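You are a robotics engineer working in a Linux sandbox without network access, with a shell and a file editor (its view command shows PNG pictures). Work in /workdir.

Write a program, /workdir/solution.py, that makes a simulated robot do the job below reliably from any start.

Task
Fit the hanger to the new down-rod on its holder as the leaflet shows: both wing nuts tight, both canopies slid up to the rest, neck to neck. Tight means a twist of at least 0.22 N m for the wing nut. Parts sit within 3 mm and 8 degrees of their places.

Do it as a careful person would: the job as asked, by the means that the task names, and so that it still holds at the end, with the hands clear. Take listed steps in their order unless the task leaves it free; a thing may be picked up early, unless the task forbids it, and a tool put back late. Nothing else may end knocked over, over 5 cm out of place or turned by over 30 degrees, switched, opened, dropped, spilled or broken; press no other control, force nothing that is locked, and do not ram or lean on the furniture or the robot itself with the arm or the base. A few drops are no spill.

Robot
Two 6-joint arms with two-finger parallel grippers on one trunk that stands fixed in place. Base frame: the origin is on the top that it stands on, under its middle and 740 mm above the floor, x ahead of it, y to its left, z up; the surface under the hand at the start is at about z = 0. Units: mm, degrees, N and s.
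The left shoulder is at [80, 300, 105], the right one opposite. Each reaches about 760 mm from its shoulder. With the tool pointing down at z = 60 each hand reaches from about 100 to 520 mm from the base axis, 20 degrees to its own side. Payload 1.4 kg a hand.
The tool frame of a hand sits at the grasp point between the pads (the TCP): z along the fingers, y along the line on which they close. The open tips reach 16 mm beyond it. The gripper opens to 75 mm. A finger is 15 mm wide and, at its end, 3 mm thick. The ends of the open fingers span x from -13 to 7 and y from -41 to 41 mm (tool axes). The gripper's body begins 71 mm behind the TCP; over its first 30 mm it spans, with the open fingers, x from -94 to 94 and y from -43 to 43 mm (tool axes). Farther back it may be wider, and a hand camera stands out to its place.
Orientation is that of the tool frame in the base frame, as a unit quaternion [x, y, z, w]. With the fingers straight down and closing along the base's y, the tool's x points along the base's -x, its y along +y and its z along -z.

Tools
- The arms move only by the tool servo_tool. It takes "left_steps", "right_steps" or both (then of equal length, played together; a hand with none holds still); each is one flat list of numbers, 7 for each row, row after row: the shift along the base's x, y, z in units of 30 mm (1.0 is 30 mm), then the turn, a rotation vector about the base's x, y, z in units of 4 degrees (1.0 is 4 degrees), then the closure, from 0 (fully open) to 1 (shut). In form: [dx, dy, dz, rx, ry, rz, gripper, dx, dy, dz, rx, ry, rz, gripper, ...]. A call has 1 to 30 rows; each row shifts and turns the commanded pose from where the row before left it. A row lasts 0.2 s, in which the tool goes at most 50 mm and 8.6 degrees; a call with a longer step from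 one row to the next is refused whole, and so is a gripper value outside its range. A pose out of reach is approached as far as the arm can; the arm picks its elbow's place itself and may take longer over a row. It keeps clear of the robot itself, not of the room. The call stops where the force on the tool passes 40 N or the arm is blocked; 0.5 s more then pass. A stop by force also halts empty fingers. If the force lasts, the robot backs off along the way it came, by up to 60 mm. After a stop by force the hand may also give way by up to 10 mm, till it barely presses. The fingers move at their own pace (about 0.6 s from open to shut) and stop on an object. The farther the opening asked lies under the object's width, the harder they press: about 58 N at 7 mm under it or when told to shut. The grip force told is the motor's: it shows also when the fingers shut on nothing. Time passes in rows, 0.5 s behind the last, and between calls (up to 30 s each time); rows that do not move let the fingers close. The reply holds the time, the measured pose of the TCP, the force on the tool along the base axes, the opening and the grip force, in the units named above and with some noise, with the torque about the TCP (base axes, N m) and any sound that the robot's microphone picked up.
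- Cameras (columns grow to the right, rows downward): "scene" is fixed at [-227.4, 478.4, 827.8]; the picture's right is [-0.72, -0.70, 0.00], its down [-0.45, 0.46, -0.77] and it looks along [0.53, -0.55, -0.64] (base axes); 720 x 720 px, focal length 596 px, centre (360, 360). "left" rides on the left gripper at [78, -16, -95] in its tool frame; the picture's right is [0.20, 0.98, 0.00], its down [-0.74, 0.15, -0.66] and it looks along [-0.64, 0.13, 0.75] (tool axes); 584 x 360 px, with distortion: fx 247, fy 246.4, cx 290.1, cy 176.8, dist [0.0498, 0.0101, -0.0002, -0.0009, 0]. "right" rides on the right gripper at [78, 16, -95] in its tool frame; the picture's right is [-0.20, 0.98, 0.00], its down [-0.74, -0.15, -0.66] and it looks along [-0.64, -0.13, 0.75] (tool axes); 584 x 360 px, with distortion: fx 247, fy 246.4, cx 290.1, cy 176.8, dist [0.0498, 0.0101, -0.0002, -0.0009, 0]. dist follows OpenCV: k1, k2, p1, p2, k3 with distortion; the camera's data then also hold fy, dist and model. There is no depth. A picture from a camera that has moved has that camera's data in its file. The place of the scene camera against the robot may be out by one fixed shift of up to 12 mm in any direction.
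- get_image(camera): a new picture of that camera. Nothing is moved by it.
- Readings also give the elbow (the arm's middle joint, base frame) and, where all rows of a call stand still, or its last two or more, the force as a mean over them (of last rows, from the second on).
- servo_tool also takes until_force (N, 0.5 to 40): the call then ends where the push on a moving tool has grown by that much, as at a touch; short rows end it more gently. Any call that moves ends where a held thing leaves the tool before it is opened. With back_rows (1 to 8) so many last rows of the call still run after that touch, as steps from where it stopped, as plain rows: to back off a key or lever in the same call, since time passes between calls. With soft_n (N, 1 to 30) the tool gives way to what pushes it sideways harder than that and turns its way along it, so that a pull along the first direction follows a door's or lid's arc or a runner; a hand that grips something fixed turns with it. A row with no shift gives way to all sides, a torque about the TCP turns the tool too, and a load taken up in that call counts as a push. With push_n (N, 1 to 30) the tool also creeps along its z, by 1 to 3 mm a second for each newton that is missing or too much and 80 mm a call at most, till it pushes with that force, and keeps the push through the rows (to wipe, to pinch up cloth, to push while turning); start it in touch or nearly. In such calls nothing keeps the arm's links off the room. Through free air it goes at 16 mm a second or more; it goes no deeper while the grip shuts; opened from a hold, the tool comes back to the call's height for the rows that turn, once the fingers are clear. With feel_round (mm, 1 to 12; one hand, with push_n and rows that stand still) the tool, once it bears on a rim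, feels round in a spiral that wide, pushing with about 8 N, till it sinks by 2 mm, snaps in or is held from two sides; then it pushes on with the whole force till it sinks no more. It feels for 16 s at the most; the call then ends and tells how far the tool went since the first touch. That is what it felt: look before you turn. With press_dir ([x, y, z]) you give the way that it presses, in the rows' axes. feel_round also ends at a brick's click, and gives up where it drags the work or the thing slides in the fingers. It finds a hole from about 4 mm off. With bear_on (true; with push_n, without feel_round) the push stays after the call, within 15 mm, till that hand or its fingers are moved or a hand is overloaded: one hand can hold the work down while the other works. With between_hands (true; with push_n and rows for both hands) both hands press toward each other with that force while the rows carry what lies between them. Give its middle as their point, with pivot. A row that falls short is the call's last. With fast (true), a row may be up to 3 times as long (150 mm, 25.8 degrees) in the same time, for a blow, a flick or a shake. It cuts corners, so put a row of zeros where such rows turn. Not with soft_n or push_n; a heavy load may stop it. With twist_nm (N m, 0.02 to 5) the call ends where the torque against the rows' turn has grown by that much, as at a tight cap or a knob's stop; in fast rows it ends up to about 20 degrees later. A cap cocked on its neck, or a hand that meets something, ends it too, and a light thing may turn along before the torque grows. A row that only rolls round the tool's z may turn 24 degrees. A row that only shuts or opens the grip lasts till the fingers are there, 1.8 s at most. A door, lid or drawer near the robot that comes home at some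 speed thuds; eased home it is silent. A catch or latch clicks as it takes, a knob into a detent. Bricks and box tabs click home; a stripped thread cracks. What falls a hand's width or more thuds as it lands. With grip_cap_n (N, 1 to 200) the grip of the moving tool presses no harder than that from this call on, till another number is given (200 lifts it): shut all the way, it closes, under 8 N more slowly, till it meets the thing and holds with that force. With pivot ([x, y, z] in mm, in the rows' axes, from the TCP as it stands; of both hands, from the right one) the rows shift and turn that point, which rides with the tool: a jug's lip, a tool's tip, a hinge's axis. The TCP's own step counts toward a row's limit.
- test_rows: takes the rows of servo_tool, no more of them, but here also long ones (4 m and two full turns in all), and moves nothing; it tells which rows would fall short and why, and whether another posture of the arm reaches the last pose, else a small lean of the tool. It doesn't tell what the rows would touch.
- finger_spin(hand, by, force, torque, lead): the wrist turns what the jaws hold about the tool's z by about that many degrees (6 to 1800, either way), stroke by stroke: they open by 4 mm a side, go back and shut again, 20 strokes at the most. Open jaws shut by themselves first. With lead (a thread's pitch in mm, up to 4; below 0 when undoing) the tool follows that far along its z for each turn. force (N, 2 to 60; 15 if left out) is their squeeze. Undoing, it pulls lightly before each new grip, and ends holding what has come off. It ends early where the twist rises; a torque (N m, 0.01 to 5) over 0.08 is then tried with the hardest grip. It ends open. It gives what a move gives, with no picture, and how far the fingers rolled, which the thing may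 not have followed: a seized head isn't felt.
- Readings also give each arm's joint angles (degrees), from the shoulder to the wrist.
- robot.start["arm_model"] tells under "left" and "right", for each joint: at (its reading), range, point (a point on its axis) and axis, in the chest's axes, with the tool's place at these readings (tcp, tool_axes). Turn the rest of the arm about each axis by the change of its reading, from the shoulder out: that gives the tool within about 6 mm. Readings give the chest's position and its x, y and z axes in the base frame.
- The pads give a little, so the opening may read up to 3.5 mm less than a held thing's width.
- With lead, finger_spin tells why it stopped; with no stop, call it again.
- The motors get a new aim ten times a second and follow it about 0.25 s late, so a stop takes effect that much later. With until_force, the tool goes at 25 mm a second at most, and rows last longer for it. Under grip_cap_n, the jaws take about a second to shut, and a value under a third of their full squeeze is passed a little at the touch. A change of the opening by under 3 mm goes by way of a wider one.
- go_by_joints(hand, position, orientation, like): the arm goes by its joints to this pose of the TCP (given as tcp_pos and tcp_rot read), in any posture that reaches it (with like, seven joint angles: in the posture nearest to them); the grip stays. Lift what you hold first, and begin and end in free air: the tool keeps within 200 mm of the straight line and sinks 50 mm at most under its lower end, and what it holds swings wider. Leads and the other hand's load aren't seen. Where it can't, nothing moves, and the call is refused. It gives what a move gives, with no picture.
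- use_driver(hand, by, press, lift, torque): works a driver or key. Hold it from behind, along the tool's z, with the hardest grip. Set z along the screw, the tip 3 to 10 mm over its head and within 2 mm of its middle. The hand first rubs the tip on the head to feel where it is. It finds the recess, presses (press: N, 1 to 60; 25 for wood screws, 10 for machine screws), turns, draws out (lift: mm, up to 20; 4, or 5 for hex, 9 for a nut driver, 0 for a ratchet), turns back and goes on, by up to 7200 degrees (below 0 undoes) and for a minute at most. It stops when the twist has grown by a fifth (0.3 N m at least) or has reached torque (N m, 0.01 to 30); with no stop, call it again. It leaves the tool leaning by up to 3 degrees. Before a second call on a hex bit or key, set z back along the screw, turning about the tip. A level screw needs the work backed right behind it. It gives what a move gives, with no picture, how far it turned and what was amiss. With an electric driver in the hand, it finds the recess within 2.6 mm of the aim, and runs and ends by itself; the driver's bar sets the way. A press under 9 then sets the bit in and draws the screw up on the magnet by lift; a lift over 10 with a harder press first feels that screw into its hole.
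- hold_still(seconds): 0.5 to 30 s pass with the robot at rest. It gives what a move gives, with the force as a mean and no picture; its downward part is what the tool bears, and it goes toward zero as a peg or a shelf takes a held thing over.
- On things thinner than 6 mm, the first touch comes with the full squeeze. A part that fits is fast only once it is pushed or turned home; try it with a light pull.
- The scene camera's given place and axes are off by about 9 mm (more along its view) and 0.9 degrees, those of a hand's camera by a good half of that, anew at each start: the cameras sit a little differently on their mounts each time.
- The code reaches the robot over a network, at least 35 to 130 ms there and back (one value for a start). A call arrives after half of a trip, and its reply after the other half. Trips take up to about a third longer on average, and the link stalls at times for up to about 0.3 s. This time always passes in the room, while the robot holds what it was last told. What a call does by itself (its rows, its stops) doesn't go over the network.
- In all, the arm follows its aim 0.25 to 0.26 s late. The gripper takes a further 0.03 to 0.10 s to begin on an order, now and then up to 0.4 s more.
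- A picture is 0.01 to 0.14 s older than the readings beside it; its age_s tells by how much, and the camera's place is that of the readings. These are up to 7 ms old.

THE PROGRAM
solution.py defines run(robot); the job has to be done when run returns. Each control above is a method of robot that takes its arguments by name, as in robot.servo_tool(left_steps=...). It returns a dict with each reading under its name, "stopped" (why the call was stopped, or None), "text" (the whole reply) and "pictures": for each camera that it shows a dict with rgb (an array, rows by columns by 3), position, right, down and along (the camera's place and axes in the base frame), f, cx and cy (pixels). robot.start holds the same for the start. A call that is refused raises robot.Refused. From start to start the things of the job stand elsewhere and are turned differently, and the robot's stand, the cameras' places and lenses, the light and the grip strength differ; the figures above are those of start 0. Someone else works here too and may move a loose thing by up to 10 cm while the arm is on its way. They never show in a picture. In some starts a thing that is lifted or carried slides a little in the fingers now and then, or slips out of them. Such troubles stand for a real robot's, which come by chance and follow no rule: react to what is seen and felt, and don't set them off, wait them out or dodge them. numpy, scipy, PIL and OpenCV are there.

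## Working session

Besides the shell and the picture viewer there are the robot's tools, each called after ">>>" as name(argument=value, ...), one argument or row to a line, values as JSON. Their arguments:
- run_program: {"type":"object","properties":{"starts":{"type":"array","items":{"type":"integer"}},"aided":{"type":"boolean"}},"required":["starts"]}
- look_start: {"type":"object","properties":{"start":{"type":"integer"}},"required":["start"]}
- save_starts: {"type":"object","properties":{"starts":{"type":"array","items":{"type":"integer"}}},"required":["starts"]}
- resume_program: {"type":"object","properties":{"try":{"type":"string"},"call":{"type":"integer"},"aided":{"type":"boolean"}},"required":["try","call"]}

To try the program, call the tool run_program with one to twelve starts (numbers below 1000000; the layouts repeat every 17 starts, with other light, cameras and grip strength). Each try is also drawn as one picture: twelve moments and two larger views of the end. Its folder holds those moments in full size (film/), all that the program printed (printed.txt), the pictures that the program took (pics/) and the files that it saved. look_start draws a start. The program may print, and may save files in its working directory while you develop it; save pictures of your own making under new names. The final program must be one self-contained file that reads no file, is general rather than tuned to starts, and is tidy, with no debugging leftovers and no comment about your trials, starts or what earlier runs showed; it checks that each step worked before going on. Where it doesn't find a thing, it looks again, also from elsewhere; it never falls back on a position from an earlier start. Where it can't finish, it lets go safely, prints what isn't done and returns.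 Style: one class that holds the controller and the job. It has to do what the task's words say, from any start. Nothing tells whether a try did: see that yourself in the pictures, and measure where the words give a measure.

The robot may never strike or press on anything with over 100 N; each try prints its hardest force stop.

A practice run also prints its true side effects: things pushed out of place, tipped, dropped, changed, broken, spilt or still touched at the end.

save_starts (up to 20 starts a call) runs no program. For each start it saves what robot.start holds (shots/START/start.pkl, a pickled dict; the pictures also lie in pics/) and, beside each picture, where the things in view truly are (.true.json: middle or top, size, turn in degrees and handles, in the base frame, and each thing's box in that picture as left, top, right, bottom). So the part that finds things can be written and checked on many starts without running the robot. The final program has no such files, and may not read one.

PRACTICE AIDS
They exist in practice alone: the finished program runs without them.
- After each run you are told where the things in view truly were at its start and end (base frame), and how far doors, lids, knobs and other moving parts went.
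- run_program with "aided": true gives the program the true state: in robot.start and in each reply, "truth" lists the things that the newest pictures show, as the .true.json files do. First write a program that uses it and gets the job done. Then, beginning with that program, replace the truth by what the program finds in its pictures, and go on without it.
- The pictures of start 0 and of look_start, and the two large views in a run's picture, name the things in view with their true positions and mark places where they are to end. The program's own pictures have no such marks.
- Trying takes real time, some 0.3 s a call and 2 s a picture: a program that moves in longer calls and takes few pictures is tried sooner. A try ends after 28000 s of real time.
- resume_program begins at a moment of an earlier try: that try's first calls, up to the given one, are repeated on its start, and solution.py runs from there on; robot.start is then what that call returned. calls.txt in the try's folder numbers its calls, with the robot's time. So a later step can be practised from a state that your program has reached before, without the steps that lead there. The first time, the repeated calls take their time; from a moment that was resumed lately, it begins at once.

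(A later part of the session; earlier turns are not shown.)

```bash
cd /workdir; wc -l src/*.py; ls runs | tail -15
```

```text
   236 src/a_geometry.py
   383 src/b_models.py
   357 src/c_vision.py
   241 src/c_w_finding.py
   200 src/d_planning.py
  1378 src/e_job.py
  2795 total
021_start348
021_start351
021_start353
022_start511
022_start512
022_start513
022_start515
022_start516
022_start517
022_start519
022_start520
022_start522
022_start523
022_start525
022_start526
```

```bash
cd /workdir; sed -n 1,480p src/e_job.py
```

```text
# --------------------------------------------------------------------------
# The controller and the job
# --------------------------------------------------------------------------

DEAD_BAND = np.array([0.07, 0.23, 0.16, 0.42, 0.38, 0.45])
LEAST_STEP = np.array([0.02, 0.02, 0.025, 0.04, 0.05, 0.12])
STIFFNESS = np.radians([80, 80, 80, 10, 10, 10])
BASE_PLAY = 0.12
WRIST_PLAY = np.array([0, 0, 0, 0.2, 0.2, 0])
# An arm's errors: joint offsets, give under gravity, passing slack, and its foot's shift and tilt.
OFFSETS, GIVE, SLACK, FOOT = slice(0, 6), slice(6, 12), slice(12, 18), slice(18, 23)
USUAL_ERRORS = np.r_[np.zeros(6), 0, 0.035, 0.07, 0.15, 0.2, 0, np.zeros(8), -1, 0, -0.6]
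ERROR_SIZES = np.r_[1.6, 1.6, 1.8, 2.8, 2.6, 2.8, 0.001, 0.015, 0.05, 0.12, 0.15, 0.1,
                    0.11, 0.07, 0.08, 0.09, 0.09, 0.12, 9, 3, 2, 0.3, 0.4]
STAND_SIZES = np.array([14.0, 14.0, 1.0])
WATCHED = slice(-6, None)
VIEW_NOISE = spread_of(0.2, 0.2, 0.2, 0.07, 0.07, 0.07)
GRIP_DOUBT = spread_of(0.6, 0.3, 0.6, 0.8, 1.5, 1.5)
WOBBLE = spread_of(1.5, 2, 1.5, 5, 4, 5)
SLIDE = spread_of(2.5, 0.3, 2.5, 1.5, 7, 1.5)
BOLT_PLAY = np.c_[spread_of(0.25, 0.25, 0.1, 0, 0, 1), [0.3, 0, 0, 0, 0.8, 0], [0, -0.3, 0, 0.8, 0, 0]]
ROD_PLAY = np.c_[spread_of(0.3, 0.4, 0.3, 0.05, 1, 0.01), [0.8, 0, 0, 0, 0, 0.34]]
PARKED = np.array([70.0, -25, 105, 70, 0, 0])
TIGHT = 0.4
SHOVE = 32.0
UNSEEN = block(-380, 200, -740, 360, 0, 48)
UNDER_SHELF = block(88, 275, -349, 35, 0, 60)
WORKROOM = block(-45, 45, -420, 30, 0, 130)
ROD_ROOM = block(-42, 42, -425, REST_END, 0, 100)
SPOTS = lattice(np.arange(-370, 211, 20), np.arange(-710, 331, 20), [14])
# Offsets for one try after another: along and across the line of sight, and for a bolt's head about its shank.
PECKS = np.array([[0, 0, 0], [0, 0, 0], [1, 0, 0], [-1, 0, 0], [0, 0.9, 10], [0, -0.9, -10], [0, 0, 20], [2, 0, 0],
                  [-2, 0, 0], [1, 1, -20], [-1, -1, 10], [1, -1, -10], [-1, 1, 30], [0, 0, 0]])


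class Trouble(Exception):
    """A step did not work as meant."""


class Missing(Trouble):
    """A part is not where it was last seen."""


class HangerFitter:
    """All poses are kept in the bench's frame; only readings and aims are in the robot's base frame."""

    def __init__(self, robot):
        self.robot = robot
        self.errors = np.r_[np.zeros(3), USUAL_ERRORS, USUAL_ERRORS, np.zeros(6)]
        self.sizes = np.r_[STAND_SIZES, ERROR_SIZES, ERROR_SIZES, np.zeros(6)]
        self.watched = None
        self.doubt = np.diag(self.sizes ** 2)
        self.arms = {}
        for k, hand in enumerate(HANDS):
            reading = self.reading_in(robot.start, hand)
            self.arms[hand] = Record(
                name=hand, index=3 + len(ERROR_SIZES) * k + np.arange(len(ERROR_SIZES)), aim=reading, closure=0.0,
                joints=joints_for(ROOTS[hand], reading), play=0.0, expected=reading, trimming=0.3,
                load=None, parked=PARKED * [1 - 2 * k, 1, 1, 1, 1, 1],
                mount=inverse(reading) @ camera_of(robot.start["pictures"][hand]), blur=0.0,
                lens=lens_of(robot.start["pictures"][hand]))
        self.note(robot.start)
        self.things, self.fitted, self.chance = [], [None] * len(STEPS), np.random.default_rng(0)
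        self.searching, self.last_seen, self.misses, self.upset, self.setbacks = True, None, [], False, 0

    @property
    def bolts(self):
        return self.fitted[:2]

    @property
    def rod(self):
        return self.fitted[4]

    def is_fitted(self, thing):
        return any(thing is other for other in self.fitted)

    # ---- where the arms truly are ----

    @staticmethod
    def reading_in(reply, hand):
        return pose(reply[hand + "_tcp_pos"], Rotation.from_quat(reply[hand + "_tcp_rot"]).as_matrix())

    def note(self, reply):
        self.reply = reply
        for hand, arm in self.arms.items():
            self.note_pose(arm, self.reading_in(reply, hand))
            arm.width = reply[hand + "_gripper_width"]
            arm.force = np.array(reply[hand + "_contact_force"])

    def note_pose(self, arm, reading):
        """Take a new reading; what was known of the joints' slack fades as they move."""
        joints = joints_for(ROOTS[arm.name], reading)
        keep = np.ones(len(self.errors))
        keep[arm.index[SLACK]] = np.exp(-np.abs(joints - arm.joints).max() / 25 - np.abs(joints - arm.joints) / 8)
        self.errors *= keep
        self.doubt = self.doubt * np.outer(keep, keep) + np.diag((1 - keep ** 2) * self.sizes ** 2)
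        arm.play = np.clip(arm.play + joints[0] - arm.joints[0], -BASE_PLAY, BASE_PLAY)
        arm.joints, arm.reading = joints, reading

    def root(self, arm, errors=None):
        errors = self.errors if errors is None else errors
        foot = errors[arm.index[FOOT]]
        stand = pose((*errors[:2], 0), turn(Z, errors[2]))
        return stand @ ROOTS[arm.name] @ pose(foot[:3], turn([*foot[3:], 0]))

    def joint_errors(self, arm, joints, errors=None):
        own = (self.errors if errors is None else errors)[arm.index]
        torques = gravity_torques(joints)
        return own[OFFSETS] + own[GIVE] * torques + own[SLACK] + WRIST_PLAY * np.tanh(torques / 0.15)

    def posture(self, arm, errors=None):
        return arm.joints + self.joint_errors(arm, arm.joints, errors) - arm.play * np.eye(6)[0]

    def tool(self, arm, errors=None):
        return tool_at(self.root(arm, errors), self.posture(arm, errors))

    def picture(self, arm):
        rgb = self.robot.get_image(camera=arm.name)["pictures"][arm.name]["rgb"]
        view = Record(rgb=sharpened(rgb, arm.blur), plain=rgb, lens=arm.lens, camera=arm.mount, fields={},
                      width=arm.width, arm=arm)
        view.hidden = gripper_mask(view, np.eye(4), arm.width)
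        return view

    def find_mount(self, arm, views):
        """Where the camera sits on the gripper and how it blurs, from the fingers in views at several openings."""
        def rim(line):
            return (line.materials[:, 0] != line.materials[:, 1]) & (line.points[:, 2] > -45)

        def tips(view):
            line = outline(view, finger_mesh(view.width), np.eye(4))
            return subset(line, rim(line) & (line.points[:, 2] > -25))

        shifts, scores = lattice(*[np.arange(-15, 15.1, 1.5)] * 3), 0
        for view in views:
            view.camera = arm.mount
            line = tips(view)
            scores = scores + edge_scores(view, line.points - shifts[:, None], line.normals, 3).sum(1)
        centre = pose(arm.mount[:3, 3])
        found = fit(views, [placed(finger_mesh(view.width), inverse(centre)) for view in views], centre,
                    spread_of(4, 4, 4, 0.3, 0.3, 0.3), (5, 3, 2, 2), keep=lambda line: rim(
                        Record(materials=line.materials, points=apply(centre, line.points))),
                    errors=np.r_[-shifts[scores.argmax()] / 4, 0, 0, 0])
        arm.mount = centre @ inverse(found.frame) @ arm.mount
        for view in views:
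            view.camera = arm.mount
        arm.blur = np.median(np.concatenate([[0.5], *[blurs_along(view, tips(view)) for view in views]]))
        self.say("mount", arm.name, found.share, arm.blur, arm.mount[:3, 3])  #dev

    def camera_slopes(self, arm, point):
        """How a point that rides with the camera moves and turns with each of the errors."""
        tool, slopes = self.tool(arm), np.zeros((6, len(self.errors)))
        rider = inverse(tool) @ pose(point)
        for k in (0, 1, 2, *arm.index):
            errors = self.errors.copy()
            errors[k] += 0.01
            slopes[:, k] = difference(self.tool(arm, errors) @ rider, tool @ rider) / 0.01
        return slopes

    def unsureness(self, arm):
        """How far the tool may be from where it is thought to be."""
        slopes = self.camera_slopes(arm, self.tool(arm)[:3, 3])[:3]
        return min(1.5 * np.sqrt(np.linalg.eigvalsh(slopes @ self.doubt @ slopes.T)[-1]), 35.0)

    def absorb(self, found, slopes, spread, doubt):
        """Update the errors from a fit within the spread, whose pose depends on them by the slopes."""
        gain = doubt @ np.linalg.solve(spread, slopes).T
        self.errors = self.errors + gain @ found.errors
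        self.doubt = doubt - gain @ (np.eye(6) - found.doubt) @ gain.T
        if self.watched:
            self.watched.frame = nudged(self.watched.frame, self.errors[WATCHED])
            self.watched.spread = root_of(self.doubt[WATCHED, WATCHED])
        self.errors[WATCHED] = 0

    def place_camera(self, arm, view):
        """Set the view's camera from the readings, and improve it and the arm's errors from the bench's edges."""
        camera = view.camera = self.tool(arm) @ arm.mount
        centre = pose(camera[:3, 3])
        slopes = -self.camera_slopes(arm, camera[:3, 3])
        mesh, around = placed(BENCH_MESH, inverse(centre)), self.scenery(bench=False)
        more = np.zeros(len(self.errors))
        more[arm.index] = 0.3 * ERROR_SIZES
        best = None
        for doubt in (self.doubt, self.doubt + np.diag(more ** 2)):
            spread = root_of(slopes @ doubt @ slopes.T + VIEW_NOISE ** 2)
            found = fit_bench(view, mesh, centre, spread, around)
            needed = max(np.interp(found.loose, (1.5, 5), (0.45, 0.6)), best[0].share + 0.1 if best else 0)
            if found.share > needed and found.support > np.interp(found.loose, (1.5, 8), (20, 110)):
                best = found, slopes, spread, doubt
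            if found.loose > 8 or found.share > 0.58 or found.total < 200:
                break
        view.anchored = best is not None
        view.found = best[0] if best else found  #dev
        if best:
            self.absorb(*best)
            view.camera = nudged(camera, -best[2] @ best[0].errors)
        view.tool = view.camera @ inverse(arm.mount)
        view.fields.clear()
        return view

    def scenery(self, without=(), bench=True):
        meshes = [placed(thing.kind.mesh, thing.frame) for thing in self.things
                  if not any(thing is skipped for skipped in without)] + [BENCH_MESH] * bench
        return joined(*meshes) if meshes else None

    def look(self, arm):
        view = self.picture(arm)
        self.carry_along(arm, self.tool(arm))
        self.place_camera(arm, view)
        self.carry_along(arm, view.tool)
        return view

    @staticmethod
    def carry_along(arm, tool):
        if arm.load:
            arm.load.thing.frame = tool @ arm.load.grip

    def calibrate(self):
        """Find the cameras' true mounts from pictures of the fingers at several openings."""
        views = {hand: [] for hand in HANDS}
        for closure in (0.0, 0.5, 0.8, 1.0):
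            rows = [0.0] * 6 + [closure]
            self.note(self.robot.servo_tool(left_steps=rows * 3, right_steps=rows * 3))
            for hand, arm in self.arms.items():
                arm.closure = closure
                views[hand].append(self.picture(arm))
                views[hand][-1].hidden = None
        for hand, arm in self.arms.items():
            self.find_mount(arm, views[hand])

    # ---- moving ----

    def send(self, arm, aims, still=0, **options):
        """Play a row for each aim, then rows that stand still. False where the robot stopped short."""
        rows, last = [], arm.aim
        for aim in aims:
            step = difference(aim, last)
            count = int(max(np.linalg.norm(step[:3]) / 48, np.linalg.norm(step[3:]) / 8.4)) + 1
            rows += [np.r_[step[:3] / 30 / count, step[3:] / 4 / count, arm.closure]] * count
            last = aim
        rows += [np.r_[np.zeros(6), arm.closure]] * still
        for first in range(0, len(rows), 30):
            steps = {arm.name + "_steps": np.concatenate(rows[first:first + 30]).tolist()}
            try:
                self.note(self.robot.servo_tool(**steps, **options))
            except self.robot.Refused as refusal:
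                arm.aim, arm.trimming = arm.reading, 0.6
                raise Trouble(f"a move was refused: {refusal}") from refusal
            if self.reply["stopped"] or "out of reach" in self.reply["text"]:
                arm.aim, arm.trimming = arm.reading, 0.6
                return False
        arm.aim = last
        return True

    def follow(self, arm, postures, still=0, **options):
        """Go through true postures, each joint's aim leading by what friction and the load's weight hold it back."""
        wanted = postures - self.joint_errors(arm, postures)
        wanted = postures - self.joint_errors(arm, wanted)
        aims, last, play, way = [], arm.joints - arm.play * np.eye(6)[0], arm.play, np.zeros(6)
        for joints in wanted:
            moving = np.abs(joints - last) > LEAST_STEP
            way, last = np.where(moving, np.sign(joints - last), way), np.where(moving, joints, last)
            play = way[0] * BASE_PLAY if way[0] else play
            aims.append(joints + way * DEAD_BAND + play * np.eye(6)[0])
        if arm.load:
            aims -= gravity_torques(postures, [(6, arm.load.thing.kind.mass, arm.load.grip[:3, 3])]) / STIFFNESS
        arm.expected = tool_at(ROOTS[arm.name], wanted[-1] + play * np.eye(6)[0])
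        arm.way = way  #dev
        return self.send(arm, tool_at(ROOTS[arm.name], np.clip(aims, JOINT_LOW + 0.5, JOINT_HIGH - 0.5)), still, **options)

    def trim(self, arm):
        """At rest in free air: rows are relative, so take a share of the miss as an error in the aim kept track of."""
        miss = difference(arm.reading, arm.expected)
        arm.aim = nudged(arm.aim, arm.trimming * np.clip(miss, -4, 4))
        arm.trimming = max(arm.trimming / (1 + arm.trimming), 0.18)

    def other(self, arm):
        return self.arms[HANDS[arm.name == "left"]]

    def stand(self):
        return pose((*self.errors[:2], 0), turn(Z, self.errors[2]))

    def obstacles(self, arm, without=(), planning=False):
        """All that this arm must keep off; when planning, the other arm counts as parked."""
        other = self.other(arm)
        loads = [held.load.thing for held in self.arms.values() if held.load]
        things = [moved(thing.kind.solids, thing.frame) for thing in self.things
                  if not any(thing is skipped for skipped in (*without, *loads))]
        links = link_frames(self.root(other), other.parked if planning else self.posture(other))
        return np.concatenate([BENCH_SOLIDS, moved(ROBOT_SOLIDS, self.stand()), arm_solids(links), *things]
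                              + [UNSEEN] * self.searching)

    def balls(self, arm):
        balls = gripper_balls(arm.name, arm.width)
        if arm.load:
            own = arm.load.thing.kind.balls
            balls = np.r_[balls, np.c_[apply(arm.load.grip, own[:, :3]), own[:, 3]]]
        return balls

    def travel(self, arm, goal):
        """Go to a tool pose through free air, the slower the nearer anything is, and come to rest there."""
        root, balls, solids = self.root(arm), self.balls(arm), self.obstacles(arm)
        path = free_path(root, self.posture(arm), joints_for(root, goal), balls, solids, 22 + self.unsureness(arm),
                         self.joint_errors(arm, arm.joints))
        if path is None:
            raise Trouble("no free way")
        tools = tool_at(root, path)
        lengths = np.linalg.norm(np.diff(carried(tools, balls), axis=0), axis=2).max(1)
        turns = np.linalg.norm(turn_of(tools[1:, :3, :3] @ tools[:-1, :3, :3].transpose(0, 2, 1)), axis=1)
        speeds = np.clip(8 + 1.2 * clearance(root, path, balls, solids), 10, 45)
        times = np.r_[0, np.cumsum(np.maximum(lengths / speeds[1:], turns / 7.5))]
        ramp = np.linspace(0, 1, int(times[-1]) + 4)[1:]
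        ramp = np.cumsum(np.minimum(np.minimum(ramp, ramp[::-1]) * len(ramp) / 3, 1))
        postures = np.stack([np.interp(ramp / ramp[-1] * times[-1], times, column) for column in path.T], 1)
        if not self.follow(arm, postures, 3):
            raise Trouble("the arm was stopped on its way")
        self.trim(arm)

    def park(self, arm):
        if np.abs(self.posture(arm) - arm.parked).max() > 5:
            self.travel(arm, tool_at(self.root(arm), arm.parked))

    def glide(self, arm, goal, speed=6.0, still=0):
        """Go straight to a tool pose, by speed millimetres a row."""
        step = difference(goal, self.tool(arm))
        count = int(max(np.linalg.norm(step[:3]), 2 * np.linalg.norm(step[3:])) / speed) + 1
        postures = joints_for(self.root(arm), between(self.tool(arm), goal, count))
        if not self.follow(arm, postures, still):
            raise Trouble("the hand was stopped")
        self.carry_along(arm, self.tool(arm))

    def hover(self, arm, goal, speed=6.0):
        """Go straight to a tool pose in free air and come to rest there."""
        self.glide(arm, goal, speed, still=3)
        self.trim(arm)

    def set_jaws(self, arm, opening, still=2, **options):
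        arm.closure = float(np.clip(1 - opening / OPEN, 0, 1))
        self.send(arm, [], still, **options)

    def shut(self, arm, force):
        for _ in range(4):
            before = arm.width
            self.set_jaws(arm, 0, still=2, grip_cap_n=force)
            if abs(arm.width - before) < 0.5 or self.reply[arm.name + "_gripper_force"] > 0.5 * min(force, 50):
                break

    # ---- choosing poses ----

    def reach_costs(self, arm, tools):
        """The postures for tool poses, and a cost that grows as they near the joints' limits."""
        joints = joints_for(self.root(arm), tools)
        margin = joint_margin(joints - self.joint_errors(arm, arm.joints))
        return joints, np.where(margin > 3, np.maximum(14 - margin, 0) ** 2 / 40, np.inf)

    def pose_costs(self, arm, stages, opening, solids, spare=4.0):
        """Costs for hands that pass through stages: pairs of tool poses and the gap wanted there."""
        balls = gripper_balls(arm.name, opening)
        stages = [(*self.reach_costs(arm, tools), gap) for tools, gap in stages]
        costs = np.max([cost for _, cost, _ in stages], 0)
        for joints, _, wanted in stages:
            left = np.flatnonzero(np.isfinite(costs))
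            if len(left):
                unique, back = np.unique(joints[left].round(2), axis=0, return_inverse=True)
                gaps = clearance(self.root(arm), unique, balls, solids, spare)[back.ravel()]
                costs[left] += np.where(gaps > 1.2, 3 * np.maximum(1 - gaps / wanted, 0) ** 2, np.inf)
        return costs

    def can_reach(self, arm, tool, opening, thing, give):
        """Whether the hand could still stand at this pose around the thing, if need be higher or nearer by give."""
        nearer = unit((self.root(arm) - tool)[:3, 3] * [1, 1, 0])
        joints = joints_for(self.root(arm), all_shifted([tool] * 3, give * np.array([Z, 0 * Z, 0.7 * nearer])))
        gaps = clearance(self.root(arm), joints, gripper_balls(arm.name, opening), self.obstacles(arm, [thing]))
        return ((gaps > 0.5) & (joint_margin(joints - self.joint_errors(arm, arm.joints)) > 1)).any()

    def lookouts(self, arm, points, near, far, unlike=(), steep=50, slant=0):
        """Batches of tool poses from which the camera sees one of the points, the handiest first.

        Those that look down at about the slant are preferred; those that look along a direction in unlike come last.
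        """
        chance, count = self.chance, 4000
        points = np.atleast_2d(points)[chance.integers(len(np.atleast_2d(points)), size=count)]
        towards = unit(np.c_[chance.uniform(-1, 1, (count, 2)) * np.tan(np.radians(steep)), -np.ones(count)])
        rays = unit(np.c_[chance.uniform(-0.35, 0.35, count), chance.uniform(-0.45, -0.12, count), np.ones(count)])
        frames = []
        for ahead, other in ((towards, chance.normal(size=(count, 3))), (rays, X)):
            aside = unit(np.cross(ahead, other))
            frames.append(np.stack([aside, np.cross(ahead, aside), ahead], -1))
        cameras, ranges = np.tile(np.eye(4), (count, 1, 1)), chance.uniform(near, far, count)
        cameras[:, :3, :3] = frames[0] @ frames[1].transpose(0, 2, 1)
        cameras[:, :3, 3] = points - towards * ranges[:, None]
        tools = cameras @ inverse(arm.mount)
        joints, costs = self.reach_costs(arm, tools)
        costs += self.effort(arm, joints) + (ranges - near) / 40
        costs += (6 + slant / 3) * np.abs(np.cos(np.radians(slant)) + towards[:, 2])
        for direction in unlike:
            costs += 8 * np.maximum(1 - np.degrees(np.arccos(np.clip(towards @ direction, -1, 1))) / 35, 0)
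        order = np.argsort(costs)[:min(np.isfinite(costs).sum(), 600)]
        balls, solids, gap = self.balls(arm), self.obstacles(arm), 18 + self.unsureness(arm)
        for first in range(0, len(order), 50):
            batch = order[first:first + 50]
            sight = points[batch, None] - towards[batch, None] * np.linspace(12, near, 25)[:, None]
            free = gaps_to(BENCH_SOLIDS, sight, np.linspace(1, 10, 25)) > 0
            free &= clearance(self.root(arm), joints[batch], balls, solids) > gap
            if free.any():
                yield tools[batch[free]]

    def effort(self, arm, joints):
        return np.abs((joints - self.posture(arm)) * [1, 1, 1, 0.6, 0.6, 0.4]).max(-1) / 40

    def holds_for(self, arm, thing, frame, solids):
        """The grasps of the thing lying at this frame that the arm can make: holds in its frame, widths and costs."""
        tools, widths = grasps_of(thing.kind, frame)
        costs, openings = (np.degrees(np.arccos(-tools[:, 2, 2].clip(-1, 1))) / 35) ** 2, widths + thing.kind.slack
        for opening in set(openings):
            own = openings == opening
            costs[own] += self.pose_costs(arm, visits(tools[own], 25 * Z), opening, solids)
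        grasps = Record(holds=inverse(frame) @ tools, widths=widths, openings=openings, leads=np.tile(Z, (len(tools), 1)),
                        costs=costs)
        return subset(grasps, np.isfinite(costs))

    def awkward_holds_for(self, arm, thing, solids, wider, spare):
        """The same for the best few grasps in any attitude, with a wider opening and so much to spare around the hand."""
        kind, grasps = thing.kind, awkward_grasps(thing.kind, thing.frame, self.chance, 40000 if spare > 0 else 150000)
        costs = grasps.costs + self.reach_costs(arm, grasps.tools)[1]
        grasps, costs = subset(grasps, np.isfinite(costs)), costs[np.isfinite(costs)]
        costs[carried(grasps.tools, gripper_balls(arm.name, 30)[::7])[..., 2].min(1) < -2] = np.inf
        grasps = subset(grasps, np.argsort(costs)[:min(np.isfinite(costs).sum(), 2500)])
        grasps.openings = grasps.widths + kind.slack + wider
        for opening in set(grasps.openings):
            own = grasps.openings == opening
            grasps.costs[own] += self.pose_costs(arm, visits(grasps.tools[own], leads=grasps.leads[own]), opening, solids, spare)
        best = np.argsort(grasps.costs)[:min(np.isfinite(grasps.costs).sum(), 150)]
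        best = (k for k in best if fits_between(kind, thing.frame, grasps.tools[k], grasps.openings[k], grasps.leads[k], solids))
        grasps.holds = inverse(thing.frame) @ grasps.tools
        return subset(grasps, np.fromiter(islice(best, 16), int))

    def sight_costs(self, arm, marks, tools):
        """How badly the camera sees marks (poses, marks, 3) from these tool poses: aslant, or not at all."""
        cameras = tools @ arm.mount
        sights = marks - cameras[:, None, :3, 3]
        seen = in_frame(arm.lens, to_pixels(arm.lens, sights @ cameras[:, :3, :3]), 30)
        return (6 * (1 + unit(sights)[..., 2]) + 3 * ~seen).mean(1)

    def plan(self, arm, thing, grasps, target, solids):
        """The best of these grasps with which the arm takes the thing to the target, or None."""
        kind, best = thing.kind, None
        goals = np.concatenate([frame @ kind.symmetries[:None if target.any_way_round else 1] for frame in target.frames])
        for width in set(grasps.widths):
            own = subset(grasps, grasps.widths == width)
            ends = (goals[:, None] @ own.holds).reshape(-1, 4, 4)
            stages = visits(ends, -target.way * (target.entry + target.approach))
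            stages += [(turned(np.eye(4), turn(Z, -angle), target.marks[0]) @ stages[0][0], 6)
                       for angle in np.arange(target.sweep, 0, -30)]
            costs = self.pose_costs(arm, stages, width + kind.slack - 2, solids)
            if target.care:
                costs += target.care * self.sight_costs(arm, target.marks[None], ends)
            costs = costs.reshape(len(goals), -1) + own.costs
            goal, hold = np.unravel_index(costs.argmin(), costs.shape)
            if costs.min() < (best.cost if best else np.inf):
                best = Record(arm=arm, thing=thing, target=target, cost=costs.min(), hold=own.holds[hold], width=width,
                              opening=own.openings[hold], lead=own.leads[hold], goal=goals[goal], aside=np.zeros(3),
                              twist=0.0, awkward=False)
        return best

    def shove_plan(self, thing, solids):
        """A plan to push the thing a short way over the mat, to where it lies flat and can be grasped."""
        kind, plans, downhill = thing.kind, [], thing.frame[:3, 2] * thing.frame[2, 2]
        for way in ring(circle(1, 12), 0) @ turn(Z, heading(thing.frame[:3, 0])).T:
            if not slides_freely(apply(thing.frame, kind.surface), np.linspace(0, SHOVE + 5, 6)[:, None] * way, solids["left"]):
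                continue
            goal = nearest_rest(kind, shifted(thing.frame, SHOVE * way))
            cost = min(np.min(self.holds_for(arm, thing, goal, solids[hand]).costs, initial=np.inf)
                       for hand, arm in self.arms.items()) - 4 * way @ downhill
            for opening in np.array([0.7, 0.4, 0.2]) * min(kind.radius, 46) if np.isfinite(cost) else ():
                tools = shoving_poses(kind, thing.frame, way, opening)
                stages = [(all_shifted(tools, along * way + up * Z), gap)
                          for along, up, gap in ((0, 0, 4), (SHOVE / 2, 0, 4), (SHOVE, 0, 4), (0, 35, 15), (SHOVE, 35, 15))]
                for hand, arm in self.arms.items() if len(tools) else ():
                    costs = self.pose_costs(arm, stages, opening, solids[hand]) + 6 * (1 + tools[:, 2, 2]) - opening / 30
                    plans.append(Record(arm=arm, thing=thing, target=None, cost=cost + costs.min(), opening=opening,
```

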